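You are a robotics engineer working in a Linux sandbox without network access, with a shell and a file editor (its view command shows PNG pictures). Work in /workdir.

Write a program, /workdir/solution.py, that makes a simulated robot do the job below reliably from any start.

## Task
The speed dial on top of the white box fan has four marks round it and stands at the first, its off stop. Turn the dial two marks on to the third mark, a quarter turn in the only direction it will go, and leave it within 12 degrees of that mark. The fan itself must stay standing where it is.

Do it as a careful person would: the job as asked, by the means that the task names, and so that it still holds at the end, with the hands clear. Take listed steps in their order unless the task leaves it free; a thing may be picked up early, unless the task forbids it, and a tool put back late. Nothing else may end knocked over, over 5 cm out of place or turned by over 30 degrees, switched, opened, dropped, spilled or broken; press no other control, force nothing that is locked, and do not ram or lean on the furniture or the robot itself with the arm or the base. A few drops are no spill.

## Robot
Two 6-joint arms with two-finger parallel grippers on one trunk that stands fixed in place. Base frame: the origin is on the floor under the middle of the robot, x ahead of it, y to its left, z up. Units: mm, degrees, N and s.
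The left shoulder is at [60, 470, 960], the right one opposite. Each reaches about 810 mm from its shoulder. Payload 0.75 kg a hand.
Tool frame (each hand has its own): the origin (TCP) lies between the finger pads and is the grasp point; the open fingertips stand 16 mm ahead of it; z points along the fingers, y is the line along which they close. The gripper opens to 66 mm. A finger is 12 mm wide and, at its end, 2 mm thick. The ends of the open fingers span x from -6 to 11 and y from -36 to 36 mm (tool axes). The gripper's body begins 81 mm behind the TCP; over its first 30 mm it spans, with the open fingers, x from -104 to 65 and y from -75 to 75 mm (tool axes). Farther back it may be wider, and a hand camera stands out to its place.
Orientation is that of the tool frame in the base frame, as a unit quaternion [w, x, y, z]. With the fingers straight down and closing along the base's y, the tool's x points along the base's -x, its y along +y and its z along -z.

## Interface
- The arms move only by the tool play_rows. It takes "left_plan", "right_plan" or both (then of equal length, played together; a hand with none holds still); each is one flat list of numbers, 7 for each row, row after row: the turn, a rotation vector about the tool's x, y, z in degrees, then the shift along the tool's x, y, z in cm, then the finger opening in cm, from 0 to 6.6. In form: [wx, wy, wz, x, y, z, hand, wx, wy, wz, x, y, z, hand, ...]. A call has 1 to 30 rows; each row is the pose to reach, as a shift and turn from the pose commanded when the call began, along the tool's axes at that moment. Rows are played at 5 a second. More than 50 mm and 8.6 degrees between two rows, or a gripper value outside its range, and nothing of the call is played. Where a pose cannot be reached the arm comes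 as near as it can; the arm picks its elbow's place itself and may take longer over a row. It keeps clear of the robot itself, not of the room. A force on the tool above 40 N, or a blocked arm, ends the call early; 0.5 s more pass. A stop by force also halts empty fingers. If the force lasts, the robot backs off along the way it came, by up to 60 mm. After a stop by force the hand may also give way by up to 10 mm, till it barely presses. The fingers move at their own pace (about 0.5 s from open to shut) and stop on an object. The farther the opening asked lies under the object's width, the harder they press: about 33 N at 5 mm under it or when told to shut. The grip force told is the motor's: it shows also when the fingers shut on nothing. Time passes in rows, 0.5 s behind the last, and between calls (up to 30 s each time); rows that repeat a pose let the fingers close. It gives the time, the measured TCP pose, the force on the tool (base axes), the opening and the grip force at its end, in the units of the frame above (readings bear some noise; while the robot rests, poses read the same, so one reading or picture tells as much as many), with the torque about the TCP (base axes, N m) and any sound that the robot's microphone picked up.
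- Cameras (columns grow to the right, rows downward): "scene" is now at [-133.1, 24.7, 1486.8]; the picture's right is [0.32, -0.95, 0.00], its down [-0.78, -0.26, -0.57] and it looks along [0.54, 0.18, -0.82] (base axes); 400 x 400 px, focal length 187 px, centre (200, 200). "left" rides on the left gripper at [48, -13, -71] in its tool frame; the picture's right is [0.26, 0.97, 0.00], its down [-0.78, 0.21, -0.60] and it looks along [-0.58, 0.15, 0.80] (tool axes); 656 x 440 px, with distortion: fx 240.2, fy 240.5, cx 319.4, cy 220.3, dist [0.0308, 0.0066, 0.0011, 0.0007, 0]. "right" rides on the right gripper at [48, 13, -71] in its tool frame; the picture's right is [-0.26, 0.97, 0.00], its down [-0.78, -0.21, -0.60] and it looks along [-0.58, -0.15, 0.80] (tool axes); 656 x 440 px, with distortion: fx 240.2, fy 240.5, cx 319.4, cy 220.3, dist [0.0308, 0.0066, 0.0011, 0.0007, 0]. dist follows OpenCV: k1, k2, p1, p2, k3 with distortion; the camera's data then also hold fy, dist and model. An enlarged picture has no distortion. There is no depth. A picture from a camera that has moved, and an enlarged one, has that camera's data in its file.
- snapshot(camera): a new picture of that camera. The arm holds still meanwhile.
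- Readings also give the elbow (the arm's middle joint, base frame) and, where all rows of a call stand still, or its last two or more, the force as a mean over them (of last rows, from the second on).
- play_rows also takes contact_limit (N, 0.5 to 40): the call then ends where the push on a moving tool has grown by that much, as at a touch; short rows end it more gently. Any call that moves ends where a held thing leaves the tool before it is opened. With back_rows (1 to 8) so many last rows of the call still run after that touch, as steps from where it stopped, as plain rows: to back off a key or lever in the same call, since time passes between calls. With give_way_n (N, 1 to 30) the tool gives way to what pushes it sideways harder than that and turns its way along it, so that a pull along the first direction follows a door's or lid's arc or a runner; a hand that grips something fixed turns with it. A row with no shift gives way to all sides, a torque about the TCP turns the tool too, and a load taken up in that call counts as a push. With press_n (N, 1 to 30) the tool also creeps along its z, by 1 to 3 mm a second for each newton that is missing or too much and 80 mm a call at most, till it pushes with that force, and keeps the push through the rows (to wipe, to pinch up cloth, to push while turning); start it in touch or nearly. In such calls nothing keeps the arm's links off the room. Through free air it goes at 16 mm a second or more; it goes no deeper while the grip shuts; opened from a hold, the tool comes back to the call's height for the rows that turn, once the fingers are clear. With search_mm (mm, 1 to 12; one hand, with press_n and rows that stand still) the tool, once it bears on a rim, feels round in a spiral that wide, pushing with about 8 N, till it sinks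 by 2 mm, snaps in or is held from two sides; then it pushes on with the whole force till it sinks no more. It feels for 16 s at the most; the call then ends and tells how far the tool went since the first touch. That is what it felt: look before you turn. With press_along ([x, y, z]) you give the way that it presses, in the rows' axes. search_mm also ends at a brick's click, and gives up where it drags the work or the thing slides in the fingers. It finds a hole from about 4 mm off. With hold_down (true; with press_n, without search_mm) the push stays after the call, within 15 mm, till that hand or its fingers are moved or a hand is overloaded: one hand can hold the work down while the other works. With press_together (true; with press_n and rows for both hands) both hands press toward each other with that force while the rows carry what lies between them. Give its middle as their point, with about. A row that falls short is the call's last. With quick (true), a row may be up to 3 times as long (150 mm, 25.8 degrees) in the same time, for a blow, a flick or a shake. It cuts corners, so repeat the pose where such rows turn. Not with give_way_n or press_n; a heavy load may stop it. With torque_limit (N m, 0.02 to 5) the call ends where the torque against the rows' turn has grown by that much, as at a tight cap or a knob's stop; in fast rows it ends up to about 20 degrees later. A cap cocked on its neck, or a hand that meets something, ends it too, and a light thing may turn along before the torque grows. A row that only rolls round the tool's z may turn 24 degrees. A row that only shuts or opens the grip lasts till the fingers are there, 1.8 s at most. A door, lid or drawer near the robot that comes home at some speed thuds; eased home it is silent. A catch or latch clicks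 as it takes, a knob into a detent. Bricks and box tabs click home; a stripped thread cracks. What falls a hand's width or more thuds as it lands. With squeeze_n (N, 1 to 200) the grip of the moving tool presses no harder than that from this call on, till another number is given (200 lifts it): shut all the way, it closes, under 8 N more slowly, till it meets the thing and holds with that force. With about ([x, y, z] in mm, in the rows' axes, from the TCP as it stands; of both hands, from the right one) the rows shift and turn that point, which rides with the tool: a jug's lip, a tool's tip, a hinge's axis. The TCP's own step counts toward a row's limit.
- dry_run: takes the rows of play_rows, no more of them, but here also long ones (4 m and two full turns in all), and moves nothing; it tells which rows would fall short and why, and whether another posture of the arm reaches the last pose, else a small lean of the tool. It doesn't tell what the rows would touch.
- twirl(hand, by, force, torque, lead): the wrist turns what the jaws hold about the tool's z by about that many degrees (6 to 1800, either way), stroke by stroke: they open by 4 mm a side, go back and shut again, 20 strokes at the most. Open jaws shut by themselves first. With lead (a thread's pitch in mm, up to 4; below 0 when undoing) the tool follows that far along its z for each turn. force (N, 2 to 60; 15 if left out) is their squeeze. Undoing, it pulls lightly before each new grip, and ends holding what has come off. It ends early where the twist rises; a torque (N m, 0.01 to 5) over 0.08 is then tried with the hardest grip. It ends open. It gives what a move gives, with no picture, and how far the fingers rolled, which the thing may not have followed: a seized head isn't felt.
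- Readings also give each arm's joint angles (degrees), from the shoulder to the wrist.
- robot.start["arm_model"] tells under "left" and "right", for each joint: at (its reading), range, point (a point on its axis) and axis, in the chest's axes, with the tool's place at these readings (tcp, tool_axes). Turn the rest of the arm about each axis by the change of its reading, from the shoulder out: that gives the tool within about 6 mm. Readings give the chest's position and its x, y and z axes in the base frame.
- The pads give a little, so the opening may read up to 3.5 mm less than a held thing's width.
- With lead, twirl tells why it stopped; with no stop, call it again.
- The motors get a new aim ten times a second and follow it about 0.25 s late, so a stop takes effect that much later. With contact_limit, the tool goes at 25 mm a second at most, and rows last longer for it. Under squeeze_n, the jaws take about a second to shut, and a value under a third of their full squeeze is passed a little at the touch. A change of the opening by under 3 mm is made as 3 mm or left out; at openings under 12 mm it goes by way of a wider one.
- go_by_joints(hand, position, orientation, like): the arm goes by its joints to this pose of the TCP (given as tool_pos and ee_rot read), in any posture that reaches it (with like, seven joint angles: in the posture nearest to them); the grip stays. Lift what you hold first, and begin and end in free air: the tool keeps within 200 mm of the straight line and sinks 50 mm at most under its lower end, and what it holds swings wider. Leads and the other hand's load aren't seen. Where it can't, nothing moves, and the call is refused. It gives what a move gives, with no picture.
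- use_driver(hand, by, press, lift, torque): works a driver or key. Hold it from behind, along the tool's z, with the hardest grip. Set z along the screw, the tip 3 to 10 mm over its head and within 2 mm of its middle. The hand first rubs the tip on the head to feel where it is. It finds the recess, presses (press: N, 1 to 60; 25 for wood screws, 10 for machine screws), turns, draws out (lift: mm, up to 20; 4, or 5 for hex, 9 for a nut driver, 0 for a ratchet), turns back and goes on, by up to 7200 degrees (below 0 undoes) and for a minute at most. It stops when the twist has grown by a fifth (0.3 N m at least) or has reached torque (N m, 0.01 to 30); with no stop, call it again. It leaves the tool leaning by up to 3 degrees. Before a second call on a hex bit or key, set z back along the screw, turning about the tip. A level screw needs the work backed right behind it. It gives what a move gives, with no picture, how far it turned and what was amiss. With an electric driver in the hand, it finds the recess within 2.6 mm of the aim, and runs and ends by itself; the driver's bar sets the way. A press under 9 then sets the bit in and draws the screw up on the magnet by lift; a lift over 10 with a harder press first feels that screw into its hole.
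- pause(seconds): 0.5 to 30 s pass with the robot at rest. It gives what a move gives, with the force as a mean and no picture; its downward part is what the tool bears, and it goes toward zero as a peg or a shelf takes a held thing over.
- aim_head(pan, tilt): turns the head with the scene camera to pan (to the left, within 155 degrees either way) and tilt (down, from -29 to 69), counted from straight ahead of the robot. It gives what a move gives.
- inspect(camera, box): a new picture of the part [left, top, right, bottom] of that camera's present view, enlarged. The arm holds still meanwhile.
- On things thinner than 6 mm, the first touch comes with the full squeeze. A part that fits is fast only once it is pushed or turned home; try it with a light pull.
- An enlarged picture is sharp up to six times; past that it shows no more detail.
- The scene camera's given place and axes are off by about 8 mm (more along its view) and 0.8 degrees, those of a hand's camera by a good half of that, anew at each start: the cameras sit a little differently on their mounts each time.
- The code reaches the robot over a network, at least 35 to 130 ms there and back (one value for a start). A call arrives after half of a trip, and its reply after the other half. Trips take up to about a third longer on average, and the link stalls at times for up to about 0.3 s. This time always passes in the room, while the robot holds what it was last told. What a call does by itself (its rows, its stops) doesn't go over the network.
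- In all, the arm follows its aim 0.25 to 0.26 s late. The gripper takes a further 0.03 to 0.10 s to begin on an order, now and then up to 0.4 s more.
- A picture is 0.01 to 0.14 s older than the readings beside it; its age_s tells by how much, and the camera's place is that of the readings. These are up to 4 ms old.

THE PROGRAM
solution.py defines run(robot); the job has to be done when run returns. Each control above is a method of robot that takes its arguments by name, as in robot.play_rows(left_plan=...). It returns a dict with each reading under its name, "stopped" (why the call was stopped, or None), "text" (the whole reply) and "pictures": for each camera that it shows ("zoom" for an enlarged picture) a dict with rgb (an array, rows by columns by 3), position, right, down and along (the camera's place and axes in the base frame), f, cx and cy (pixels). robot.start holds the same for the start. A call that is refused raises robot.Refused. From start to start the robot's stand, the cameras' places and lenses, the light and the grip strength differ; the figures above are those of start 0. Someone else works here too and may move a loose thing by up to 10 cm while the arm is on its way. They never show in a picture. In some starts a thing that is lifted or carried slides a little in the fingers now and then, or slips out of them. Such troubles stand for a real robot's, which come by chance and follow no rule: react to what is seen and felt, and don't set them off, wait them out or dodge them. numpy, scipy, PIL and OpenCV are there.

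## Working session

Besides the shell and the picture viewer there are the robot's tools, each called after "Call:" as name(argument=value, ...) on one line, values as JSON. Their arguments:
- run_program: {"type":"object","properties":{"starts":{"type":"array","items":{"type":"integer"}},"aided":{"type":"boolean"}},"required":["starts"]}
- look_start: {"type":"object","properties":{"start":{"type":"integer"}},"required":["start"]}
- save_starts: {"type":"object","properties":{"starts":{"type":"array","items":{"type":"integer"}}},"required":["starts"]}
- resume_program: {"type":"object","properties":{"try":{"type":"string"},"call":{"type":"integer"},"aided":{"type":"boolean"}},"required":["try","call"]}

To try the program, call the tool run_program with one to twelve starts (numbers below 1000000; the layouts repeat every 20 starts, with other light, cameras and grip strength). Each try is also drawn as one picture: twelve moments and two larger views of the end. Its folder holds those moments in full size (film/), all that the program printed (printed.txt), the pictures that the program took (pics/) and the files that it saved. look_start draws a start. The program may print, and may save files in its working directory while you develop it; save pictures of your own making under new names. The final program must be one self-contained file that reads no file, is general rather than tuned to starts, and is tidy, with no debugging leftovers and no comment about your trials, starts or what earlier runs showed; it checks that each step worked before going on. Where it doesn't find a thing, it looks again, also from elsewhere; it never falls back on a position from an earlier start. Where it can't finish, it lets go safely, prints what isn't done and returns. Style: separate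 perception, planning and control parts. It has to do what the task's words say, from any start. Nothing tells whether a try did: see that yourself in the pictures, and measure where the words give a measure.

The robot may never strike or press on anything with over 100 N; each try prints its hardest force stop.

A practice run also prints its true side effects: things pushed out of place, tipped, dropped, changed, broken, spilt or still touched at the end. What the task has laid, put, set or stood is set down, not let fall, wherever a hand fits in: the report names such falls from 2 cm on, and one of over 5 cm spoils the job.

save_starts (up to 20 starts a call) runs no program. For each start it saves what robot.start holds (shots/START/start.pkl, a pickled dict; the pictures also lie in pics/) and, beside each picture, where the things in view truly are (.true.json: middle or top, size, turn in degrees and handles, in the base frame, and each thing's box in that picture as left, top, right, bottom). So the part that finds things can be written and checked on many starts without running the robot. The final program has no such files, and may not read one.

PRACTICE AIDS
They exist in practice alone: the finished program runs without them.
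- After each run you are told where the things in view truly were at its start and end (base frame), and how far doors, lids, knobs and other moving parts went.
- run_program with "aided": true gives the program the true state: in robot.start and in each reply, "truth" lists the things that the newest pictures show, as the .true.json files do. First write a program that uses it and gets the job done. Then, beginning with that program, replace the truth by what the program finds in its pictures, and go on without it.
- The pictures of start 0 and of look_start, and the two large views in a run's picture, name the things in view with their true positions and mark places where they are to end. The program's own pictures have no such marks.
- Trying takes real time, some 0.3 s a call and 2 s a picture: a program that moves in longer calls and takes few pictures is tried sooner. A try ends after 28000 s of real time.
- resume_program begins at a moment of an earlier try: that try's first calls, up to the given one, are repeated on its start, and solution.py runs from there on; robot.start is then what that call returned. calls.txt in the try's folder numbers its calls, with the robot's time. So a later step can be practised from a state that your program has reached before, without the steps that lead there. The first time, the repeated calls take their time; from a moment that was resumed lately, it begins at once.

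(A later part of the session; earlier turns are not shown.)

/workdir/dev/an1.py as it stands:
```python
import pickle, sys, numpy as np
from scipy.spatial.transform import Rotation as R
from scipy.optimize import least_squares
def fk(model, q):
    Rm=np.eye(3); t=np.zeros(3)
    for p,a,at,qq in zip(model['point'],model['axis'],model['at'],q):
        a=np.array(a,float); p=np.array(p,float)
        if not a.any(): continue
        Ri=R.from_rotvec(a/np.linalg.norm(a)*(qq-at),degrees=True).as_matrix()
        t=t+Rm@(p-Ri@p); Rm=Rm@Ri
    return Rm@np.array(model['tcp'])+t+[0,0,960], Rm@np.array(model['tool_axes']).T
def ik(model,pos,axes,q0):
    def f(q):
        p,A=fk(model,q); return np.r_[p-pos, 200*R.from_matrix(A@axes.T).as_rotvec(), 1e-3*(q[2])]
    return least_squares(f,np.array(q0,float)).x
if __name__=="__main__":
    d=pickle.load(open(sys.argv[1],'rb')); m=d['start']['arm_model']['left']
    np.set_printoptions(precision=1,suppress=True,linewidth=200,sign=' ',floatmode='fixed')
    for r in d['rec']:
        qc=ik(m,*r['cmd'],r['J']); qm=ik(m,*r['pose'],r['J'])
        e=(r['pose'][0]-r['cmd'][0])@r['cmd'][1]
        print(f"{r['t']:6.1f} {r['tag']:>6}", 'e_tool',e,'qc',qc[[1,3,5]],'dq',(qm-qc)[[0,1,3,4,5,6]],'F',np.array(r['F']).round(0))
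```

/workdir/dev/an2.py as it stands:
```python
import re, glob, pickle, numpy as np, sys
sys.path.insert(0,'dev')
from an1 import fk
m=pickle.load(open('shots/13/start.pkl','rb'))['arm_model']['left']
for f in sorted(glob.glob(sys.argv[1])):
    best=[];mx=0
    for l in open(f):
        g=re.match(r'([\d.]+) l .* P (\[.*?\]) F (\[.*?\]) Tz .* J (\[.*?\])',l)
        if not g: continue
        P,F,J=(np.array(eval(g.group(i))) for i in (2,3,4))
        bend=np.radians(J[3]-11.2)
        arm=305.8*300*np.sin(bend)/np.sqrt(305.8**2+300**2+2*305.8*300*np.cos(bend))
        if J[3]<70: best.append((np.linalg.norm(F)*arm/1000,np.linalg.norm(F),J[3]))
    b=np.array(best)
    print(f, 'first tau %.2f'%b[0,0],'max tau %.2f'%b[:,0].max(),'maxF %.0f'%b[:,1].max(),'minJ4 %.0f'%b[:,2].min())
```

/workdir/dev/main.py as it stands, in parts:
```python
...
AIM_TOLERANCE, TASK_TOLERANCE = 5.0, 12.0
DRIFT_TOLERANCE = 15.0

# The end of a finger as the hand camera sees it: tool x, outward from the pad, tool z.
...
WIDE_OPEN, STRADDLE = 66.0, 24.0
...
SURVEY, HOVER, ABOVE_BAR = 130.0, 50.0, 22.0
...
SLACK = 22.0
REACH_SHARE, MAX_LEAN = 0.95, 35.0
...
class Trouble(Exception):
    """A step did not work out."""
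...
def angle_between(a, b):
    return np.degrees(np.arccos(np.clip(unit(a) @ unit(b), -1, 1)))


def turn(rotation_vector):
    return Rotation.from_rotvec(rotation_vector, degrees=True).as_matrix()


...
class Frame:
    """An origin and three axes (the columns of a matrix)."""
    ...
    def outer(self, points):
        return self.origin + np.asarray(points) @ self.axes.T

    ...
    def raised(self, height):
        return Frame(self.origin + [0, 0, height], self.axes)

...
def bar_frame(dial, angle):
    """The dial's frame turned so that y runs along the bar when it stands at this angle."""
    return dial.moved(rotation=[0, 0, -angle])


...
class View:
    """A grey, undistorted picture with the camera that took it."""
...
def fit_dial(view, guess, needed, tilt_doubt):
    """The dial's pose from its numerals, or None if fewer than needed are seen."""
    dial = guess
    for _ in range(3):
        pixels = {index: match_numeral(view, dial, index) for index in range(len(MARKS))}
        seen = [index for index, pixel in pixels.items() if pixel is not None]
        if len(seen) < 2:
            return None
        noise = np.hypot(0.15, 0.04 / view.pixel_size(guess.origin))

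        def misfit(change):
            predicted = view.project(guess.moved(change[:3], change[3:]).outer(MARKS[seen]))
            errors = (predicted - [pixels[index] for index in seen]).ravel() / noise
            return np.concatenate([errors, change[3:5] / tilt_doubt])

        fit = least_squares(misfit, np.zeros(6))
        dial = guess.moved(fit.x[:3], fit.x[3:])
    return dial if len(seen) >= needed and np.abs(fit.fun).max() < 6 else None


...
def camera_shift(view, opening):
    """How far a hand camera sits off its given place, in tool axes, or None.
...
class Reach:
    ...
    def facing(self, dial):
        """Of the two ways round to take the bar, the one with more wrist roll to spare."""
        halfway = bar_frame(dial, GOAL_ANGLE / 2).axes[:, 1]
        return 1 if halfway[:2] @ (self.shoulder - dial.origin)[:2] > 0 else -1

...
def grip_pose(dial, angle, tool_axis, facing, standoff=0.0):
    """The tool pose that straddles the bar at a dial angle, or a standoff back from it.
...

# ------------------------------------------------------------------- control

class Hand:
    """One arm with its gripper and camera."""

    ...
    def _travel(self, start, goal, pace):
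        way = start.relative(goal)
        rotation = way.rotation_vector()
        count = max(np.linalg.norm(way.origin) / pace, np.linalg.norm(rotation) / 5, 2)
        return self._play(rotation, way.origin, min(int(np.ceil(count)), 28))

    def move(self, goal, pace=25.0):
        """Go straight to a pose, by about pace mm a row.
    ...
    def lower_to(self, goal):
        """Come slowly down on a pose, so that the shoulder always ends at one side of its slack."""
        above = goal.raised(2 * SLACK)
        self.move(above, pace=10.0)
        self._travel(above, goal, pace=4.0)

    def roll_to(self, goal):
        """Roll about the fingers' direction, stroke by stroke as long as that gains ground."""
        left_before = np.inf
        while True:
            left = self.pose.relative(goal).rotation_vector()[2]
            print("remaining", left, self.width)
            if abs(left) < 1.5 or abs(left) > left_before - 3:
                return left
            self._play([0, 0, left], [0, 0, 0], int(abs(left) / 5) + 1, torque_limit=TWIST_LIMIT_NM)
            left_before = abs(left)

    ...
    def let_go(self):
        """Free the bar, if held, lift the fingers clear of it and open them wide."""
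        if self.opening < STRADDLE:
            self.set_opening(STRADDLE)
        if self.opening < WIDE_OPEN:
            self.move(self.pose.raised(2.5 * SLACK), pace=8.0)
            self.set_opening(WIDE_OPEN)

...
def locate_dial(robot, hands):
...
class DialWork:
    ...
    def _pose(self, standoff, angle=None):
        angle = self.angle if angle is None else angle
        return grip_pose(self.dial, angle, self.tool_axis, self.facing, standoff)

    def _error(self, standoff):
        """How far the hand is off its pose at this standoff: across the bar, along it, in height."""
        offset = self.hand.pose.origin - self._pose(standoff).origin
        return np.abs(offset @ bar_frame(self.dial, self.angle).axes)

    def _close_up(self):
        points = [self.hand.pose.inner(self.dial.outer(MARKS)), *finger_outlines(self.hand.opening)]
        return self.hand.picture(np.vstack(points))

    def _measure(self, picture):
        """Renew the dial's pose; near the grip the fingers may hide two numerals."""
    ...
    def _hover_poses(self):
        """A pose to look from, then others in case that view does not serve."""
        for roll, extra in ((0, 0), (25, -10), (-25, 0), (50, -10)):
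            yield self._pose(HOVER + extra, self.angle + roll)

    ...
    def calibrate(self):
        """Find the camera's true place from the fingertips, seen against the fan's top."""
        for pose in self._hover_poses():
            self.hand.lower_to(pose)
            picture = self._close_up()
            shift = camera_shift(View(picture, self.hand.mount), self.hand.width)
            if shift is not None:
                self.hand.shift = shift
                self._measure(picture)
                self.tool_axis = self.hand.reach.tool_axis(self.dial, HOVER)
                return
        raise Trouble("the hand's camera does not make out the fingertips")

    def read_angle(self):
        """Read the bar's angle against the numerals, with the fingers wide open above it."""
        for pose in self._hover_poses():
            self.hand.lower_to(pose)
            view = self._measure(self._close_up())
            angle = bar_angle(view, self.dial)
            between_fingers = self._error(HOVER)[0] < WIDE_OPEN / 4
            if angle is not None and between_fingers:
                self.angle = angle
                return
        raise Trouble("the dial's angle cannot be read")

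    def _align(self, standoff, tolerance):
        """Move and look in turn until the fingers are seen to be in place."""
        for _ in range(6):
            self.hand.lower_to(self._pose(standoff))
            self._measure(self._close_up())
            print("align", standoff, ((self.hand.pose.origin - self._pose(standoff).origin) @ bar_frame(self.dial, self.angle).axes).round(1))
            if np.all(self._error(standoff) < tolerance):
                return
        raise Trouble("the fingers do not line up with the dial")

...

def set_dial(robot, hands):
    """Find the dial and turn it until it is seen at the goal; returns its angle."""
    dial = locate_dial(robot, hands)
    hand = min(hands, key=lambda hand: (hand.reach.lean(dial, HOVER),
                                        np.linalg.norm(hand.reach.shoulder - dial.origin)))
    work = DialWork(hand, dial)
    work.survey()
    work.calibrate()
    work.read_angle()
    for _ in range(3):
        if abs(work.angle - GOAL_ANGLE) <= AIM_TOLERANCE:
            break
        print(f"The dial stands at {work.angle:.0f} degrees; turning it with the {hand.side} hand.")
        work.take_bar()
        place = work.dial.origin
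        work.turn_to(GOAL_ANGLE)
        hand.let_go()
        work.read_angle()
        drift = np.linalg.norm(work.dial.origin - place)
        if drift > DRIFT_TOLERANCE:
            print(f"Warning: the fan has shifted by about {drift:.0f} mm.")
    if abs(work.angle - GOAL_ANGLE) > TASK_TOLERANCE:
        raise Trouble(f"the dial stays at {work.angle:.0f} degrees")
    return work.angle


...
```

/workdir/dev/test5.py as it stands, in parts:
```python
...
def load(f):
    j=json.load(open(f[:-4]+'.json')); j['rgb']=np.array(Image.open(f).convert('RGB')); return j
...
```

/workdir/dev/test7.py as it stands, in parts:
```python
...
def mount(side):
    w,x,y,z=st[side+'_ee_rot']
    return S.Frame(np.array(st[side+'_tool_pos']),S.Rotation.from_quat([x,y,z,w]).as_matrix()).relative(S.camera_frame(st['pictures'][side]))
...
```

```bash
cd /workdir; python3 - <<'EOF'
p='dev/main.py'
s=open(p).read()
def rep(a,b):
    global s
    assert s.count(a)==1,(s.count(a),a)
    s=s.replace(a,b)

# two views must agree on the camera's place
rep('''        """Find the camera's true place from the fingertips, seen against the fan's top."""
        for pose in self._hover_poses():
            self.hand.lower_to(pose)
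            picture = self._close_up()
            shift = camera_shift(View(picture, self.hand.mount), self.hand.width)
            if shift is not None:
                self.hand.shift = shift
                self._measure(picture)
                self.tool_axis = self.hand.reach.tool_axis(self.dial, HOVER)
                return
        raise Trouble("the hand's camera does not make out the fingertips")
''','''        """Find the camera's true place from the fingertips, in two views that agree."""
        found = []
        for pose in self._hover_poses():
            self.hand.lower_to(pose)
            picture = self._close_up()
            shift = camera_shift(View(picture, self.hand.mount), self.hand.width)
            if shift is None:
                continue
            agreeing = [other for other in found if np.linalg.norm(other - shift) < SHIFT_TOLERANCE]
            if agreeing:
                self.hand.shift = np.mean([shift, *agreeing], axis=0)
                self._measure(picture)
                self.tool_axis = self.hand.reach.tool_axis(self.dial, HOVER)
                return
            found.append(shift)
        raise Trouble("the hand's camera does not make out the fingertips")
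''')
rep('''DRIFT_TOLERANCE = 15.0
''','''DRIFT_TOLERANCE, SHIFT_TOLERANCE = 15.0, 2.5
''')

# signed offset, and no pressing on
rep('''    def _error(self, standoff):
        """How far the hand is off its pose at this standoff: across the bar, along it, in height."""
        offset = self.hand.pose.origin - self._pose(standoff).origin
        return np.abs(offset @ bar_frame(self.dial, self.angle).axes)
''','''    def _error(self, standoff):
        """How far the hand is off its pose at this standoff: across the bar, along it, above it."""
        offset = self.hand.pose.origin - self._pose(standoff).origin
        return offset @ bar_frame(self.dial, self.angle).axes
''')
rep('''self._error(HOVER)[0] < WIDE_OPEN / 4''','''abs(self._error(HOVER)[0]) < WIDE_OPEN / 4''')
rep('''        for _ in range(6):
            self.hand.lower_to(self._pose(standoff))
            self._measure(self._close_up())
            print("align", standoff, ((self.hand.pose.origin - self._pose(standoff).origin) @ bar_frame(self.dial, self.angle).axes).round(1))
            if np.all(self._error(standoff) < tolerance):
                return
''','''        was_high = False
        for _ in range(6):
            self.hand.lower_to(self._pose(standoff))
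            self._measure(self._close_up())
            error = self._error(standoff)
            print("align", standoff, error.round(1))
            if np.all(np.abs(error) < tolerance):
                return
            high = error[2] > 1.5 * tolerance[2]
            if high and was_high:
                raise Trouble("something holds the fingers up")
            was_high = high
''')

# closed-loop lift
rep('''    def roll_to(self, goal):''','''    def rise(self, height):
        """Go straight up until the readings show at least this much height gained."""
        top = self.pose.origin[2] + height
        for _ in range(4):
            self._travel(self.pose, self.pose.raised(top - self.pose.origin[2] + 1.5 * SLACK), pace=8.0)
            if self.pose.origin[2] > top:
                return
        raise Trouble(f"the {self.side} hand does not come up")

    def roll_to(self, goal):''')
rep('''            self.move(self.pose.raised(2.5 * SLACK), pace=8.0)
''','''            self.rise(ABOVE_BAR)
''')

# hand choice
rep('''def set_dial(robot, hands):
    """Find the dial and turn it until it is seen at the goal; returns its angle."""
    dial = locate_dial(robot, hands)
    hand = min(hands, key=lambda hand: (hand.reach.lean(dial, HOVER),
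                                        np.linalg.norm(hand.reach.shoulder - dial.origin)))
''','''def set_dial(robot, hands, attempt):
    """Find the dial and turn it until it is seen at the goal; returns its angle."""
    dial = locate_dial(robot, hands)
    hand = choose_hand(hands, dial, attempt)
''')
rep('''

# ------------------------------------------------------------------- control
''','''

def choose_hand(hands, dial, attempt):
    """The hand whose fingers and camera look straightest down on the dial; on a retry, the next."""
    def slant(hand):
        tool_axis = hand.reach.tool_axis(dial, HOVER)
        camera = grip_pose(dial, 0, tool_axis, hand.reach.facing(dial)).outer(hand.mount.origin)
        return sum(angle_between(way, dial.axes[:, 2]) for way in (-tool_axis, camera - dial.origin))

    able = sorted((hand for hand in hands if hand.reach.lean(dial, HOVER) <= MAX_LEAN), key=slant)
    if not able:
        raise Trouble("the dial is out of both hands' reach")
    return able[attempt % len(able)]


# ------------------------------------------------------------------- control
''')
rep('''    for _ in range(3):
        try:
            angle = set_dial(robot, hands)
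''','''    for attempt in range(3):
        try:
            angle = set_dial(robot, hands, attempt)
''')
open(p,'w').write(s)
EOF
cat > dev/fault2.py <<'EOF'


# force the right hand
_choose = choose_hand
choose_hand = lambda hands, dial, attempt: _choose(hands[1:], dial, attempt)
EOF
cat > dev/test9.py <<'EOF'
import sys,pickle,numpy as np
sys.path[:0]=['/workdir/dev']
import main as S
class R: pass
r=R(); r.start=pickle.load(open('/workdir/shots/7/start.pkl','rb'))
hands=[S.Hand(r,s) for s in ('left','right')]
for xy in [(515,116),(515,16),(565,66),(515,-10),(515,-30),(515,-60),(600,0),(640,30),(660,66),(420,16),(515,-84)]:
    d=S.Frame(np.array([*xy,835.]),S.turn([0,0,140]))
    out=[]
    for h in hands:
        lean=h.reach.lean(d,S.HOVER)
        if lean>S.MAX_LEAN: out.append(f'{h.side} lean {lean:.0f} X'); continue
        ta=h.reach.tool_axis(d,S.HOVER); cam=S.grip_pose(d,0,ta,h.reach.facing(d)).outer(h.mount.origin)
        out.append(f'{h.side} lean {lean:.0f} cam {S.angle_between(cam-d.origin,d.axes[:,2]):.0f}')
    try: c=S.choose_hand(hands,d,0).side
    except S.Trouble as t: c=t
    print(xy,out,c)
EOF
python3 dev/test9.py
```

```text
(515, 116) ['left lean 5 cam 26', 'right lean 51 X'] left
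(515, 16) ['left lean 20 cam 25', 'right lean 26 cam 47'] left
(565, 66) ['left lean 21 cam 27', 'right lean 49 X'] left
(515, -10) ['left lean 25 cam 26', 'right lean 21 cam 43'] left
(515, -30) ['left lean 29 cam 27', 'right lean 18 cam 40'] left
(515, -60) ['left lean 36 X', 'right lean 12 cam 36'] right
(600, 0) ['left lean 41 X', 'right lean 41 X'] the dial is out of both hands' reach
(640, 30) ['left lean 45 X', 'right lean 62 X'] the dial is out of both hands' reach
(660, 66) ['left lean 44 X', 'right lean 82 X'] the dial is out of both hands' reach
(420, 16) ['left lean 5 cam 25', 'right lean 11 cam 34'] left
(515, -84) ['left lean 42 X', 'right lean 9 cam 33'] right
```

```bash
cd /workdir; cat dev/main.py dev/fault2.py dev/wrap.py > solution.py; python3 -c "import ast;ast.parse(open('solution.py').read())"
```

```text
(no output)
```

Call:
run_program(starts=[7,4], aided=true)

```text
start 7: the program ran to its end; ended at 81 s after 41 calls; force stops 0; side effects: none; picture: runs/013_start7/film.png
truly, at the start (base frame, mm): 
truly, at the end (base frame, mm): fan speed dial middle [515.0, 16.0, 848.0], turned to 90.0 degrees (shut 0.0, open 135.0)
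truly, parts that move: fan speed dial turns from 0 (shut) to 135 (open) degrees: 0 at the start, 0 to 90 on the way, 90 at the end; fan rotor turns from 0 (shut) to 360 (open) degrees: 0 at the start, 0 to 72724.2 on the way, 72724.2 at the end
The dial stands at 1 degrees; turning it with the right hand.
align 22.0 [-0.5 -1.8 13.6]
align 22.0 [-1.4 -0.6 -0.2]
align 0.0 [-2.   1.4 -3.4]
align 0.0 [-0.3 -0.8  1.3]
remaining 90.05684524809028 10.9
remaining 0.23652748790108458 15.7
Done: the dial stands at 90 degrees, at the third mark.

start 4: the program ran to its end; ended at 73 s after 38 calls; force stops 1, the hardest at 40 N; side effects: none; picture: runs/013_start4/film.png
truly, at the start (base frame, mm): fan speed dial middle [515.0, 16.0, 848.0], turned to 0.0 degrees (shut 0.0, open 135.0)
truly, at the end (base frame, mm): fan speed dial middle [515.0, 16.0, 848.0], turned to 89.6 degrees (shut 0.0, open 135.0)
truly, parts that move: fan speed dial turns from 0 (shut) to 135 (open) degrees: 0 at the start, 0 to 90.3 on the way, 89.6 at the end; fan rotor turns from 0 (shut) to 360 (open) degrees: 0 at the start, 0 to 72361.8 on the way, 72361.8 at the end
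The dial stands at 1 degrees; turning it with the right hand.
align 22.0 [ 2.  -0.6 15. ]
align 22.0 [-1.8 -1.7 -0.9]
align 0.0 [-2.8  0.8  0.7]
align 0.0 [-0.4 -0.5 -2.1]
remaining 90.40191093506031 11.2
remaining 1.1352059980620657 16.8
Done: the dial stands at 90 degrees, at the third mark.
```

```bash
cd /workdir; cut -c1-330 runs/013_start4/log.txt | grep -v inspect; cat dev/main.py dev/wrap.py > solution.py
```

```text
2.6 l 10 [0.6, -0.5, 0.0, 1.2, 173.0, -77.7, 66.0] {} P [331.4, 296.9, 1097.1] F [11.4, -8.7, 5.9] Tz 0.04 w 66.0 J [32.5, -6.6, 0.0, 90.5, 0.1, 96.5, 32.6] []
5.4 r 11 [-0.6, -0.2, 0.1, -60.8, -190.6, -30.9, 66.0] {} P [331.8, -297.3, 1095.5] F [13.3, 9.4, 6.3] Tz -0.07 w 66.0 J [32.4, -6.4, 0.0, 90.7, 0.1, 96.3, 32.4] []
    aim_head [('fan speed', [515.0, 16.0, 848.0], 0.0)]
10.4 r 15 [-9.3, -24.9, -49.5, -148.5, 259.3, 114.2, 66.0] {} P [476.6, -42.6, 988.4] F [-17.4, -17.8, -5.1] Tz -0.01 w 66.0 J [45.7, 32.4, 0.0, 59.9, 0.1, 62.1, -4.3] []
    snapshot [('fan speed', [515.0, 16.0, 848.0], 0.0)]
12.7 r 8 [5.1, -2.2, -8.6, -27.5, 13.3, 51.1, 66.0] {} P [498.7, 1.7, 951.7] F [-18.6, -21.3, -3.3] Tz -0.09 w 66.0 J [48.9, 43.7, 0.0, 48.0, -6.9, 60.4, -6.7] []
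16.0 r 14 [0.0, 0.0, 0.0, 19.7, 7.8, 38.6, 66.0] {} P [500.1, 5.1, 915.0] F [4.1, 5.6, 6.3] Tz -0.03 w 66.0 J [49.0, 44.9, 0.0, 53.2, -7.5, 53.2, -6.0] []
18.4 r 8 [0.4, 0.7, 28.3, -13.5, -6.2, -26.6, 66.0] {} P [499.1, 2.3, 936.3] F [-18.4, -21.8, -4.8] Tz 0.12 w 66.0 J [49.1, 45.0, 0.0, 48.4, -7.7, 59.7, 21.9] []
21.8 r 14 [0.0, 0.0, 0.0, 21.1, -2.4, 38.6, 66.0] {} P [499.6, 3.8, 900.8] F [4.8, 5.1, 5.0] Tz -0.06 w 66.0 J [49.1, 45.9, 0.0, 53.6, -8.2, 52.7, 23.2] []
24.2 r 8 [-0.1, 0.1, -28.9, -19.9, 10.0, -52.5, 66.0] {} P [489.6, 3.4, 922.4] F [-2.7, -4.4, -9.8] Tz 0.0 w 66.0 J [49.9, 45.8, 0.0, 48.8, -8.0, 60.9, -5.7] []
27.6 r 14 [0.0, 0.0, 0.0, 19.4, 8.0, 38.7, 66.0] {} P [489.9, 4.8, 898.5] F [4.0, 4.1, 0.9] Tz -0.02 w 66.0 J [50.0, 45.7, 0.0, 54.1, -8.6, 54.2, -4.8] []
29.2 r 3 [0.0, 0.0, 0.0, 0.0, 0.0, 0.0, 24.0] {} P [490.4, 4.7, 898.8] F [9.0, 10.3, 2.9] Tz -0.09 w 23.6 J [50.0, 45.7, 0.0, 54.1, -8.9, 54.0, -4.7] []
31.0 r 6 [-0.2, -1.3, 1.4, -27.6, -7.9, -24.7, 24.0] {} P [498.0, 15.3, 942.4] F [-21.2, -24.8, -5.7] Tz 0.08 w 23.6 J [50.0, 46.3, 0.0, 45.2, -7.7, 60.1, -5.1] []
34.3 r 14 [0.0, 0.0, 0.0, 19.6, 7.7, 38.7, 24.0] {} P [499.3, 16.5, 904.1] F [0.2, 1.0, 5.7] Tz -0.05 w 23.6 J [49.9, 47.5, 0.0, 50.4, -8.1, 53.4, -3.9] []
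36.0 r 5 [0.0, 1.3, 0.1, -12.9, -8.8, -25.2, 24.0] {} P [500.8, 13.4, 928.5] F [-21.7, -25.5, -5.2] Tz 0.02 w 23.6 J [49.6, 47.6, 0.0, 45.1, -7.4, 59.8, -5.4] []
39.4 r 14 [0.0, 0.0, 0.0, 19.6, 7.6, 38.7, 24.0] {} P [502.5, 15.1, 888.1] F [4.6, 6.7, 5.3] Tz -0.03 w 23.6 J [49.5, 49.4, 0.0, 49.6, -7.8, 53.2, -4.5] []
41.1 r 5 [0.3, 0.3, 0.1, -18.5, -5.8, -18.2, 24.0] {} P [507.6, 18.2, 909.0] F [-21.7, -26.6, -4.6] Tz 0.04 w 23.6 J [49.5, 51.2, 0.0, 42.0, -7.9, 59.6, -4.8] []
44.4 r 14 [0.0, 0.0, 0.0, 19.6, 7.6, 38.7, 24.0] {} P [508.7, 19.8, 870.3] F [3.0, 3.4, 6.3] Tz -0.06 w 23.6 J [49.6, 52.9, 0.0, 46.3, -8.5, 53.3, -3.7] []
46.5 r 7 [-0.3, -0.1, -0.2, -20.0, -4.9, -37.8, 24.0] {} P [505.9, 18.3, 889.1] F [-4.1, -5.6, -4.9] Tz 0.07 w 23.6 J [49.6, 52.9, 0.0, 42.0, -7.9, 59.5, -4.9] []
49.9 r 14 [0.0, 0.0, 0.0, 19.6, 7.6, 38.7, 24.0] {} P [507.7, 22.3, 867.4] F [1.8, 1.0, 4.3] Tz 0.0 w 23.6 J [49.7, 53.5, 0.0, 45.6, -8.3, 53.5, -4.0] []
51.6 r 3 [0.0, 0.0, 0.0, 0.0, 0.0, 0.0, 0.0] {'squeeze_n': 25.0} P [507.2, 22.7, 867.0] F [-12.3, -15.0, 1.0] Tz 0.11 w 11.2 J [49.8, 53.5, 0.0, 45.6, -8.3, 53.5, -3.7] []
56.4 r 21 [0.0, 0.0, 90.4, 0.0, 0.0, 0.0, 0.0] {'torque_limit': 1.0} P [508.2, 21.9, 865.7] F [-4.2, -5.1, 4.1] Tz 0.07 w 16.8 J [49.7, 53.5, 0.0, 45.9, -8.4, 53.1, 85.5] ['heard: click, click']
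57.5 r 3 [0.0, 0.0, 0.0, 0.0, 0.0, 0.0, 24.0] {} P [508.5, 22.1, 867.4] F [2.0, 1.5, 4.2] Tz -0.05 w 24.0 J [49.7, 53.5, 0.0, 45.7, -8.3, 53.3, 86.6] []
60.0 r 9 [0.0, 0.0, 0.0, -9.4, 24.6, -48.3, 24.0] {} P [505.6, 18.0, 892.0] F [5.2, 5.9, -6.0] Tz -0.01 w 24.0 J [49.7, 53.5, 0.0, 40.2, -7.8, 61.4, 85.5] []
61.6 r 3 [0.0, 0.0, 0.0, 0.0, 0.0, 0.0, 66.0] {} P [505.0, 19.4, 893.6] F [5.4, 8.9, 1.5] Tz -0.02 w 66.0 J [49.7, 53.5, 0.0, 40.0, -7.4, 61.4, 85.1] ['stops so far: 1, the hardest at 40 N', 'stopped in row 3 (right hand): the force on the tool passed its limit at 40 N (the readings are from after the stop); the commanded pose i
64.0 r 9 [-2.4, -0.5, -0.8, -1.5, 9.3, -67.0, 66.0] {} P [487.9, 9.8, 941.2] F [21.7, 25.9, 1.4] Tz 0.04 w 66.0 J [50.5, 45.1, 0.0, 46.9, -8.0, 61.8, 85.1] ['stops so far: 1, the hardest at 40 N']
67.3 r 14 [0.0, 0.0, 0.0, 7.9, -19.5, 38.7, 66.0] {} P [486.2, 7.1, 906.6] F [16.3, 19.6, 1.8] Tz -0.04 w 66.0 J [50.5, 44.7, 0.0, 54.6, -8.9, 54.0, 86.4] ['stops so far: 1, the hardest at 40 N']
68.9 l 4 [0.1, -0.3, 0.1, 1.5, 3.3, -3.0, 66.0] {} P [328.9, 300.9, 1099.1] F [1.4, -2.6, -2.5] Tz 0.02 w 66.0 J [32.1, -7.4, 0.0, 91.0, 0.1, 96.7, 32.2] ['stops so far: 1, the hardest at 40 N']
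73.1 r 18 [22.1, 17.7, -31.7, -79.7, -226.3, -312.8, 66.0] {} P [330.8, -297.4, 1101.3] F [10.6, 7.6, 3.2] Tz 0.0 w 66.0 J [32.0, -7.2, 0.0, 90.4, 0.8, 96.3, 32.0] ['stops so far: 1, the hardest at 40 N']
```

Call:
run_program(starts=[100,101,102,103,104,105,106,107])

```text
start 100: the program ran to its end; ended at 69 s after 38 calls; force stops 0; side effects: none; picture: runs/014_start100/film.png
truly, at the start (base frame, mm): fan speed dial middle [515.0, 116.0, 848.0], turned to 0.0 degrees (shut 0.0, open 135.0)
truly, at the end (base frame, mm): fan speed dial middle [515.0, 116.0, 848.0], turned to 89.3 degrees (shut 0.0, open 135.0)
truly, parts that move: fan speed dial turns from 0 (shut) to 135 (open) degrees: 0 at the start, 0 to 89.3 on the way, 89.3 at the end; fan rotor turns from 0 (shut) to 360 (open) degrees: 0 at the start, 0 to 62490.2 on the way, 62490.2 at the end
The dial stands at 0 degrees; turning it with the left hand.
align 22.0 [-1.6 -0.7 12.3]
align 22.0 [-0.9 -1.2  6.8]
align 22.0 [-0.7 -0.9 -0.9]
align 0.0 [ 0.1 -0.5  0.2]
remaining 89.99854272038031 11.5
remaining 0.3670999806046776 10.9
Done: the dial stands at 89 degrees, at the third mark.

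start 101: the program ran to its end; ended at 65 s after 35 calls; force stops 0; side effects: none; picture: runs/014_start101/film.png
truly, at the start (base frame, mm): fan speed dial middle [515.0, 16.0, 848.0], turned to 0.0 degrees (shut 0.0, open 135.0)
truly, at the end (base frame, mm): fan speed dial middle [515.0, 16.0, 848.0], turned to 89.4 degrees (shut 0.0, open 135.0)
truly, parts that move: fan speed dial turns from 0 (shut) to 135 (open) degrees: 0 at the start, 0 to 89.4 on the way, 89.4 at the end; fan rotor turns from 0 (shut) to 360 (open) degrees: 0 at the start, 0 to 62178.3 on the way, 62178.3 at the end
The dial stands at 1 degrees; turning it with the left hand.
align 22.0 [-1.6 -0.1 14.1]
align 22.0 [-0.4  0.2  0.5]
align 0.0 [ 0.4 -1.4 -0.1]
remaining 88.1338198184251 14.8
remaining 0.10403892244405609 10.8
Done: the dial stands at 89 degrees, at the third mark.

start 102: the program ran to its end; ended at 66 s after 35 calls; force stops 0; side effects: none; picture: runs/014_start102/film.png
truly, at the start (base frame, mm): fan speed dial middle [565.0, 67.0, 848.0], turned to 0.0 degrees (shut 0.0, open 135.0)
truly, at the end (base frame, mm): fan speed dial middle [565.0, 66.0, 848.0], turned to 89.3 degrees (shut 0.0, open 135.0)
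truly, parts that move: fan speed dial turns from 0 (shut) to 135 (open) degrees: 0 at the start, 0 to 89.3 on the way, 89.3 at the end; fan rotor turns from 0 (shut) to 360 (open) degrees: 0 at the start, 0 to 68339.8 on the way, 68339.8 at the end
The dial stands at 1 degrees; turning it with the left hand.
align 22.0 [-1.  -0.  13.2]
align 22.0 [ 0.5  0.7 -0.1]
align 0.0 [ 1.1  0.9 -1.9]
remaining 89.43649089257877 15.3
remaining 1.015541806276043 10.8
Done: the dial stands at 90 degrees, at the third mark.

start 103: the program ran to its end; ended at 78 s after 41 calls; force stops 0; side effects: none; picture: runs/014_start103/film.png
truly, at the start (base frame, mm): fan speed dial middle [515.0, 116.0, 848.0], turned to 0.0 degrees (shut 0.0, open 135.0)
truly, at the end (base frame, mm): fan speed dial middle [515.0, 116.0, 848.0], turned to 89.4 degrees (shut 0.0, open 135.0)
truly, parts that move: fan speed dial turns from 0 (shut) to 135 (open) degrees: 0 at the start, 0 to 89.4 on the way, 89.4 at the end; fan rotor turns from 0 (shut) to 360 (open) degrees: 0 at the start, 0 to 64277.4 on the way, 64277.4 at the end
The dial stands at -4 degrees; turning it with the left hand.
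align 22.0 [-0.9  0.2  7. ]
align 22.0 [-1.  -1.   7.9]
align 22.0 [-1.6 -1.2  6.1]
align 22.0 [ 0.7 -0.9 -1.8]
align 0.0 [-1.1 -1.3  1.6]
remaining 93.9642077489982 12.2
remaining 0.6718743615235345 10.9
Done: the dial stands at 89 degrees, at the third mark.

start 104: the program ran to its end; ended at 66 s after 35 calls; force stops 0; side effects: none; picture: runs/014_start104/film.png
truly, at the start (base frame, mm): fan speed dial middle [515.0, 16.0, 848.0], turned to 0.0 degrees (shut 0.0, open 135.0)
truly, at the end (base frame, mm): fan speed dial middle [515.0, 16.0, 848.0], turned to 89.7 degrees (shut 0.0, open 135.0)
truly, parts that move: fan speed dial turns from 0 (shut) to 135 (open) degrees: 0 at the start, 0 to 89.7 on the way, 89.7 at the end; fan rotor turns from 0 (shut) to 360 (open) degrees: 0 at the start, 0 to 62861.8 on the way, 62861.8 at the end
The dial stands at 1 degrees; turning it with the left hand.
align 22.0 [-0.4 -0.1  8.3]
align 22.0 [-0.8 -0.3  2.2]
align 0.0 [ 0.7 -0.8 -0.9]
remaining 88.62184973798085 15.0
remaining -0.10106331969161768 10.9
Done: the dial stands at 90 degrees, at the third mark.

start 105: the program ran to its end; ended at 65 s after 35 calls; force stops 0; side effects: none; picture: runs/014_start105/film.png
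truly, at the start (base frame, mm): fan speed dial middle [565.0, 67.0, 848.0], turned to 0.0 degrees (shut 0.0, open 135.0)
truly, at the end (base frame, mm): fan speed dial middle [565.0, 66.0, 848.0], turned to 89.3 degrees (shut 0.0, open 135.0)
truly, parts that move: fan speed dial turns from 0 (shut) to 135 (open) degrees: 0 at the start, 0 to 89.3 on the way, 89.3 at the end; fan rotor turns from 0 (shut) to 360 (open) degrees: 0 at the start, 0 to 62521.7 on the way, 62521.7 at the end
The dial stands at 0 degrees; turning it with the left hand.
align 22.0 [ 0.5 -0.1 10.7]
align 22.0 [-1.5  0.4  1. ]
align 0.0 [ 1.   0.9 -0.6]
remaining 90.01338156746681 15.2
remaining 0.5967678687637288 10.7
Done: the dial stands at 90 degrees, at the third mark.

start 106: the program ran to its end; ended at 64 s after 35 calls; force stops 0; side effects: none; picture: runs/014_start106/film.png
truly, at the start (base frame, mm): 
truly, at the end (base frame, mm): fan speed dial middle [515.0, 116.0, 848.0], turned to 90.1 degrees (shut 0.0, open 135.0)
truly, parts that move: fan speed dial turns from 0 (shut) to 135 (open) degrees: 0 at the start, 0 to 90.1 on the way, 90.1 at the end; fan rotor turns from 0 (shut) to 360 (open) degrees: 0 at the start, 0 to 62755.5 on the way, 62755.5 at the end
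The dial stands at 0 degrees; turning it with the left hand.
align 22.0 [0.2 1.3 4.7]
align 0.0 [-0.5 -0.9  5.2]
align 0.0 [-0.1 -0.6  0.6]
remaining 90.01515202132002 11.7
remaining 0.2821097940430572 10.9
Done: the dial stands at 90 degrees, at the third mark.

start 107: the program ran to its end; ended at 71 s after 38 calls; force stops 0; side effects: none; picture: runs/014_start107/film.png
truly, at the start (base frame, mm): fan speed dial middle [515.0, 16.0, 848.0], turned to 0.0 degrees (shut 0.0, open 135.0)
truly, at the end (base frame, mm): fan speed dial middle [515.0, 16.0, 848.0], turned to 89.4 degrees (shut 0.0, open 135.0)
truly, parts that move: fan speed dial turns from 0 (shut) to 135 (open) degrees: 0 at the start, 0 to 89.4 on the way, 89.4 at the end; fan rotor turns from 0 (shut) to 360 (open) degrees: 0 at the start, 0 to 63222.5 on the way, 63222.5 at the end
The dial stands at 1 degrees; turning it with the left hand.
align 22.0 [-2.3  1.2 16.7]
align 22.0 [-0.3 -1.8  0.4]
align 0.0 [-1.  -2.2  1.2]
align 0.0 [ 0.6 -1.2 -2.7]
remaining 88.73704635565876 15.2
remaining 0.014888372349771674 10.8
Done: the dial stands at 89 degrees, at the third mark.
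```

```bash
cd /workdir; cut -c1-230 runs/014_start103/log.txt | grep -v inspect; echo; cut -c1-230 runs/014_start100/log.txt | grep -v inspect; python3 dev/an2.py 'runs/014_start*/log.txt'
```

```text
1.4 l 4 [0.2, -0.5, 0.0, 41.5, 13.8, -16.7, 66.0] {} P [334.8, 298.4, 1095.8] F [14.9, -8.4, 5.8] Tz -0.04 w 66.0 J [31.9, -6.2, 0.0, 90.3, 0.1, 96.3, 31.8] []
4.4 r 12 [-0.6, -0.3, 0.0, 14.0, -214.2, -76.7, 66.0] {} P [333.1, -297.8, 1096.9] F [12.7, 9.9, 3.9] Tz -0.08 w 66.0 J [32.0, -6.4, 0.0, 90.3, 0.5, 96.5, 32.1] []
    aim_head []
9.1 l 13 [7.8, -4.2, -49.6, -165.0, -173.5, 105.9, 66.0] {} P [494.1, 128.7, 996.6] F [-21.2, 17.3, -8.6] Tz -0.04 w 66.0 J [38.2, 35.6, 0.0, 49.6, 0.0, 86.0, 87.5] []
    snapshot []
11.6 l 8 [-3.5, -3.8, -3.4, -10.8, -16.0, 54.1, 66.0] {} P [520.9, 119.9, 945.5] F [-15.8, 12.6, -2.4] Tz -0.04 w 66.0 J [38.6, 47.4, 0.0, 37.8, -3.9, 89.4, 91.6] []
14.8 l 13 [0.0, 0.0, 0.0, 3.0, 4.1, 43.7, 66.0] {} P [521.4, 119.6, 900.5] F [8.5, -5.5, 5.5] Tz 0.01 w 66.0 J [38.6, 47.5, 0.0, 46.3, -4.0, 80.9, 92.1] []
17.0 l 7 [-0.0, 0.0, 25.0, -3.3, -1.7, -35.2, 66.0] {} P [519.3, 120.9, 927.7] F [12.3, -8.7, 4.6] Tz 0.06 w 66.0 J [38.6, 47.5, 0.0, 41.0, -4.0, 87.1, 67.1] []
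20.3 l 13 [0.0, 0.0, 0.0, 4.4, 2.5, 43.7, 66.0] {} P [519.6, 121.2, 890.5] F [-19.8, 16.5, -3.6] Tz -0.01 w 66.0 J [38.6, 47.5, 0.0, 48.1, -4.1, 79.5, 67.3] []
23.0 l 9 [0.4, -1.2, -23.9, 6.4, -6.8, -66.3, 66.0] {} P [509.0, 113.3, 938.1] F [2.7, -2.0, -4.4] Tz -0.07 w 66.0 J [40.3, 47.6, 0.0, 39.0, -5.2, 90.0, 92.1] []
26.4 l 14 [0.0, 0.0, 0.0, 3.9, 4.3, 43.6, 66.0] {} P [509.1, 113.0, 897.2] F [22.2, -17.5, 2.7] Tz 0.01 w 66.0 J [40.3, 47.5, 0.0, 47.0, -5.3, 81.8, 92.8] []
28.1 l 3 [0.0, 0.0, 0.0, 0.0, 0.0, 0.0, 24.0] {} P [509.1, 113.0, 897.4] F [10.2, -8.7, -1.2] Tz -0.03 w 23.9 J [40.3, 47.4, 0.0, 47.0, -5.3, 81.8, 92.8] []
29.9 l 6 [1.6, -0.0, -4.1, -5.4, -5.9, -31.6, 24.0] {} P [510.3, 112.8, 920.8] F [-1.4, 0.8, -8.9] Tz -0.05 w 23.9 J [40.3, 46.4, 0.0, 44.5, -5.3, 84.5, 96.6] []
33.3 l 14 [0.0, 0.0, 0.0, 3.6, 4.5, 43.6, 24.0] {} P [513.2, 111.1, 892.6] F [14.9, -12.9, 2.9] Tz 0.0 w 23.9 J [40.2, 46.3, 0.0, 50.1, -5.4, 77.3, 97.2] []
35.3 l 6 [-0.9, -0.1, 0.3, -3.8, -3.6, -36.7, 24.0] {} P [511.6, 113.2, 923.8] F [-10.0, 8.0, -6.4] Tz -0.01 w 23.9 J [40.2, 46.3, 0.0, 44.1, -5.4, 84.7, 96.6] []
38.7 l 14 [0.0, 0.0, 0.0, 3.6, 4.5, 43.6, 24.0] {} P [513.7, 112.0, 893.6] F [8.6, -8.6, 4.5] Tz 0.02 w 23.9 J [40.1, 46.3, 0.0, 50.0, -5.5, 77.5, 97.0] []
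40.7 l 6 [-0.9, -0.0, 0.1, -2.7, -3.4, -35.8, 24.0] {} P [512.8, 113.4, 928.6] F [-20.7, 17.1, -6.6] Tz 0.0 w 23.9 J [40.1, 46.3, 0.0, 43.2, -5.4, 85.3, 96.5] []
44.1 l 14 [0.0, 0.0, 0.0, 3.6, 4.5, 43.6, 24.0] {} P [514.5, 111.8, 891.7] F [2.5, -2.1, 5.8] Tz 0.05 w 23.9 J [40.1, 47.1, 0.0, 48.8, -5.4, 78.4, 96.7] []
46.1 l 6 [-0.4, 0.0, -0.1, -2.6, -2.6, -37.6, 24.0] {} P [512.2, 113.9, 917.1] F [-17.0, 13.7, -6.1] Tz 0.01 w 23.9 J [40.1, 47.1, 0.0, 43.9, -5.3, 84.7, 96.3] []
49.5 l 14 [0.0, 0.0, 0.0, 3.6, 4.5, 43.6, 24.0] {} P [512.8, 113.1, 883.6] F [-8.6, 6.9, 2.5] Tz -0.01 w 23.9 J [40.0, 47.1, 0.0, 50.2, -5.3, 77.5, 96.7] []
51.4 l 5 [0.1, -0.1, -0.0, -2.7, -5.3, -23.3, 24.0] {} P [513.2, 113.1, 902.2] F [-20.1, 16.4, -3.5] Tz -0.01 w 23.9 J [40.0, 47.2, 0.0, 46.6, -5.3, 81.4, 96.6] []
54.8 l 14 [0.0, 0.0, 0.0, 3.7, 4.5, 43.6, 24.0] {} P [515.5, 111.1, 865.1] F [3.9, -3.9, 5.3] Tz 0.01 w 23.9 J [40.0, 48.7, 0.0, 50.8, -5.3, 75.0, 96.9] []
56.6 l 3 [0.0, 0.0, 0.0, 0.0, 0.0, 0.0, 0.0] {'squeeze_n': 25.0} P [514.6, 112.6, 863.4] F [-5.2, 5.4, 6.0] Tz -0.13 w 12.2 J [40.0, 48.9, 0.0, 50.8, -5.5, 75.4, 96.7] []
61.4 l 21 [0.0, 0.0, 94.0, 0.0, 0.0, 0.0, 0.0] {'torque_limit': 1.0} P [514.8, 109.9, 863.0] F [-2.1, 1.3, 3.3] Tz 0.05 w 10.9 J [40.1, 49.0, 0.0, 50.7, -5.3, 75.0, 3.5] ['heard: click, click']
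62.9 l 3 [0.0, 0.0, 0.0, 0.0, 0.0, 0.0, 24.0] {} P [514.6, 110.8, 862.8] F [-6.6, 5.7, 1.8] Tz -0.04 w 23.9 J [40.1, 49.1, 0.0, 50.7, -5.5, 75.2, 3.5] []
65.3 l 9 [0.0, 0.0, 0.0, -5.2, 4.9, -54.5, 24.0] {} P [513.7, 112.6, 902.1] F [-11.7, 9.7, -6.2] Tz 0.01 w 23.9 J [40.1, 49.1, 0.0, 43.1, -5.5, 84.6, 2.7] []
66.7 l 3 [0.0, 0.0, 0.0, 0.0, 0.0, 0.0, 66.0] {} P [513.8, 112.6, 902.4] F [1.2, -0.4, -1.8] Tz -0.01 w 65.9 J [40.1, 49.0, 0.0, 43.0, -5.5, 84.6, 2.7] []
68.9 l 8 [0.2, -2.0, -0.3, 0.3, -0.8, -55.1, 66.0] {} P [507.8, 112.9, 944.2] F [3.0, -2.1, -8.7] Tz -0.05 w 65.9 J [40.4, 46.5, 0.0, 39.9, -5.2, 89.5, 2.7] []
72.3 l 14 [0.0, 0.0, 0.0, 4.3, -3.9, 43.6, 66.0] {} P [507.9, 111.4, 908.4] F [22.3, -18.8, 2.7] Tz 0.0 w 65.9 J [40.5, 45.9, 0.0, 47.8, -5.3, 81.4, 3.4] []
76.2 l 15 [3.0, 6.7, -37.6, 237.8, 58.3, -210.0, 66.0] {} P [329.5, 301.8, 1103.2] F [13.1, -8.2, 5.2] Tz -0.01 w 65.9 J [31.7, -8.4, 0.0, 91.2, 0.4, 95.8, 31.2] []
77.7 r 4 [0.2, -0.5, -0.1, 3.1, -2.0, -3.2, 66.0] {} P [329.8, -301.8, 1100.7] F [12.5, 5.9, 4.0] Tz -0.02 w 66.0 J [31.7, -7.4, 0.0, 90.6, 0.4, 96.8, 31.8] []

1.8 l 6 [0.3, -0.6, 0.0, 80.6, -48.0, -24.4, 66.0] {} P [333.1, 299.3, 1096.6] F [11.9, -6.8, 6.6] Tz -0.03 w 65.9 J [32.1, -6.3, 0.0, 90.3, -0.1, 96.7, 31.9] []
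4.7 r 12 [-0.5, -0.3, 0.1, -46.2, -237.1, -25.8, 66.0] {} P [333.8, -297.6, 1096.1] F [13.2, 8.7, 4.4] Tz -0.05 w 65.9 J [32.0, -6.2, 0.0, 90.2, 0.3, 96.5, 32.0] []
    aim_head []
9.4 l 13 [7.2, -3.6, -50.4, -157.9, -173.2, 96.5, 66.0] {} P [488.4, 128.0, 1004.7] F [-19.6, 16.2, -9.4] Tz -0.06 w 65.9 J [38.8, 35.3, 0.0, 48.5, -0.4, 88.2, 88.9] []
    snapshot []
11.5 l 7 [-2.4, -0.6, -2.0, -2.7, -18.8, 43.1, 66.0] {} P [508.5, 113.4, 964.3] F [-23.8, 19.0, -7.6] Tz -0.03 w 65.9 J [38.8, 45.6, 0.0, 37.6, -0.8, 91.3, 90.9] []
14.7 l 13 [0.0, 0.0, 0.0, 0.7, 4.3, 43.8, 66.0] {} P [509.3, 112.9, 916.3] F [11.1, -9.3, 5.2] Tz -0.03 w 65.9 J [38.8, 45.8, 0.0, 46.3, -0.8, 82.9, 91.0] []
16.8 l 7 [0.6, -0.2, 24.8, -1.9, -3.4, -38.2, 66.0] {} P [508.8, 114.3, 949.6] F [-15.5, 11.2, -7.0] Tz 0.03 w 65.9 J [38.8, 45.7, 0.0, 40.1, -1.1, 89.2, 66.8] []
20.0 l 13 [0.0, 0.0, 0.0, 2.4, 3.6, 43.8, 66.0] {} P [509.5, 114.0, 907.1] F [7.7, -6.4, 2.6] Tz 0.0 w 65.9 J [38.8, 45.8, 0.0, 48.1, -1.1, 81.1, 66.5] []
22.4 l 8 [0.3, -0.7, -24.3, -5.3, -2.3, -51.5, 66.0] {} P [508.9, 116.8, 947.0] F [-3.9, 4.2, -7.3] Tz -0.01 w 65.9 J [38.8, 45.7, 0.0, 40.7, -1.6, 89.2, 90.2] []
25.6 l 13 [0.0, 0.0, 0.0, 1.2, 4.1, 43.8, 66.0] {} P [510.5, 115.9, 908.5] F [21.0, -15.4, 2.3] Tz -0.03 w 65.9 J [38.7, 45.7, 0.0, 48.1, -1.6, 81.2, 90.7] []
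27.1 l 3 [0.0, 0.0, 0.0, 0.0, 0.0, 0.0, 24.0] {} P [510.5, 115.9, 908.5] F [17.6, -14.0, 2.4] Tz -0.01 w 23.5 J [38.7, 45.6, 0.0, 48.2, -1.6, 81.2, 90.7] []
28.7 l 5 [0.3, -0.0, -0.0, -2.1, -4.9, -21.7, 24.0] {} P [512.3, 115.7, 931.9] F [1.7, -2.9, -1.5] Tz 0.05 w 23.5 J [38.6, 45.6, 0.0, 43.8, -1.6, 85.3, 90.5] []
31.9 l 13 [0.0, 0.0, 0.0, 1.3, 4.1, 43.8, 24.0] {} P [514.7, 114.4, 898.9] F [4.0, -3.5, 3.0] Tz 0.01 w 23.5 J [38.6, 45.6, 0.0, 50.1, -1.6, 77.8, 90.5] []
33.8 l 6 [-1.1, -0.2, -0.0, -0.5, -1.9, -31.7, 24.0] {} P [512.1, 117.0, 927.0] F [-17.0, 13.4, -7.2] Tz -0.01 w 23.5 J [38.6, 45.6, 0.0, 44.7, -1.8, 84.6, 90.8] []
36.9 l 13 [0.0, 0.0, 0.0, 1.3, 4.1, 43.8, 24.0] {} P [514.5, 115.3, 893.5] F [4.1, -3.1, 5.8] Tz 0.01 w 23.5 J [38.6, 46.0, 0.0, 50.4, -1.8, 77.6, 90.8] []
38.8 l 6 [-0.6, 0.0, 0.2, -0.1, -3.0, -37.1, 24.0] {} P [511.9, 117.3, 921.6] F [-17.4, 14.5, -4.2] Tz 0.01 w 23.5 J [38.6, 46.0, 0.0, 44.9, -1.8, 84.4, 90.8] []
42.0 l 13 [0.0, 0.0, 0.0, 1.3, 4.1, 43.8, 24.0] {} P [514.1, 115.5, 885.8] F [3.0, -2.3, 4.8] Tz -0.05 w 23.5 J [38.6, 46.8, 0.0, 50.4, -1.8, 77.4, 90.8] []
43.6 l 5 [-0.0, 0.0, 0.1, -0.4, -3.5, -22.7, 24.0] {} P [513.6, 116.0, 902.3] F [-19.0, 15.4, -4.4] Tz -0.01 w 23.5 J [38.6, 46.8, 0.0, 47.2, -1.8, 81.2, 90.8] []
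46.8 l 13 [0.0, 0.0, 0.0, 1.3, 4.1, 43.8, 24.0] {} P [514.9, 114.8, 865.2] F [4.1, -3.9, 5.5] Tz -0.03 w 23.5 J [38.6, 47.9, 0.0, 52.2, -1.8, 74.4, 90.8] []
48.7 l 3 [0.0, 0.0, 0.0, 0.0, 0.0, 0.0, 0.0] {'squeeze_n': 25.0} P [514.5, 115.1, 864.4] F [7.2, -6.4, 8.6] Tz -0.02 w 11.5 J [38.6, 47.9, 0.0, 52.4, -1.8, 74.3, 90.7] []
53.2 l 20 [0.0, 0.0, 90.0, 0.0, 0.0, 0.0, 0.0] {'torque_limit': 1.0} P [514.3, 114.2, 864.1] F [-6.5, 6.2, 2.0] Tz 0.06 w 10.9 J [38.6, 48.0, 0.0, 52.3, -1.8, 74.2, 1.3] ['heard: click, click']
54.8 l 3 [0.0, 0.0, 0.0, 0.0, 0.0, 0.0, 24.0] {} P [514.5, 114.1, 863.6] F [11.6, -9.0, 2.4] Tz 0.05 w 23.9 J [38.6, 48.0, 0.0, 52.4, -1.8, 74.0, 1.3] []
57.2 l 9 [0.0, 0.0, 0.0, -5.4, 1.5, -54.7, 24.0] {} P [511.9, 116.4, 897.6] F [-7.2, 5.1, -6.6] Tz 0.03 w 23.9 J [38.7, 47.9, 0.0, 45.9, -1.8, 82.8, 0.9] []
58.5 l 3 [0.0, 0.0, 0.0, 0.0, 0.0, 0.0, 66.0] {} P [512.6, 115.9, 903.3] F [-11.2, 8.6, -6.4] Tz -0.04 w 65.9 J [38.7, 47.9, 0.0, 44.9, -1.8, 83.6, 0.6] []
60.7 l 8 [0.1, -1.7, -0.5, -1.5, 0.1, -55.3, 66.0] {} P [510.5, 117.3, 946.9] F [-1.7, 1.7, -7.5] Tz -0.03 w 65.9 J [38.7, 46.5, 0.0, 39.1, -1.8, 90.3, 1.0] []
63.9 l 13 [0.0, 0.0, 0.0, 4.2, -1.2, 43.8, 66.0] {} P [510.8, 116.7, 908.7] F [23.6, -19.0, 2.2] Tz -0.02 w 65.9 J [38.7, 46.0, 0.0, 47.5, -1.8, 82.0, 1.0] []
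67.7 l 15 [0.3, 5.2, -37.8, 238.9, 40.5, -210.1, 66.0] {} P [326.8, 301.2, 1104.4] F [10.8, -8.1, 6.6] Tz -0.02 w 65.9 J [32.0, -9.0, 0.0, 91.6, 0.5, 95.6, 31.7] []
69.0 r 4 [0.0, -0.6, 0.0, 3.5, -2.4, -3.8, 66.0] {} P [330.3, -301.2, 1099.8] F [12.8, 9.8, 8.0] Tz -0.02 w 65.9 J [31.7, -7.3, 0.0, 90.7, 0.5, 96.6, 31.8] []
runs/014_start100/log.txt first tau 2.63 max tau 2.87 maxF 31 minJ4 38
runs/014_start101/log.txt first tau 2.43 max tau 2.76 maxF 33 minJ4 41
runs/014_start102/log.txt first tau 1.86 max tau 2.53 maxF 32 minJ4 38
runs/014_start103/log.txt first tau 2.86 max tau 2.86 maxF 29 minJ4 38
runs/014_start104/log.txt first tau 2.69 max tau 2.87 maxF 35 minJ4 39
runs/014_start105/log.txt first tau 2.99 max tau 2.99 maxF 33 minJ4 40
runs/014_start106/log.txt first tau 2.27 max tau 2.78 maxF 30 minJ4 38
runs/014_start107/log.txt first tau 1.84 max tau 2.94 maxF 35 minJ4 40
```

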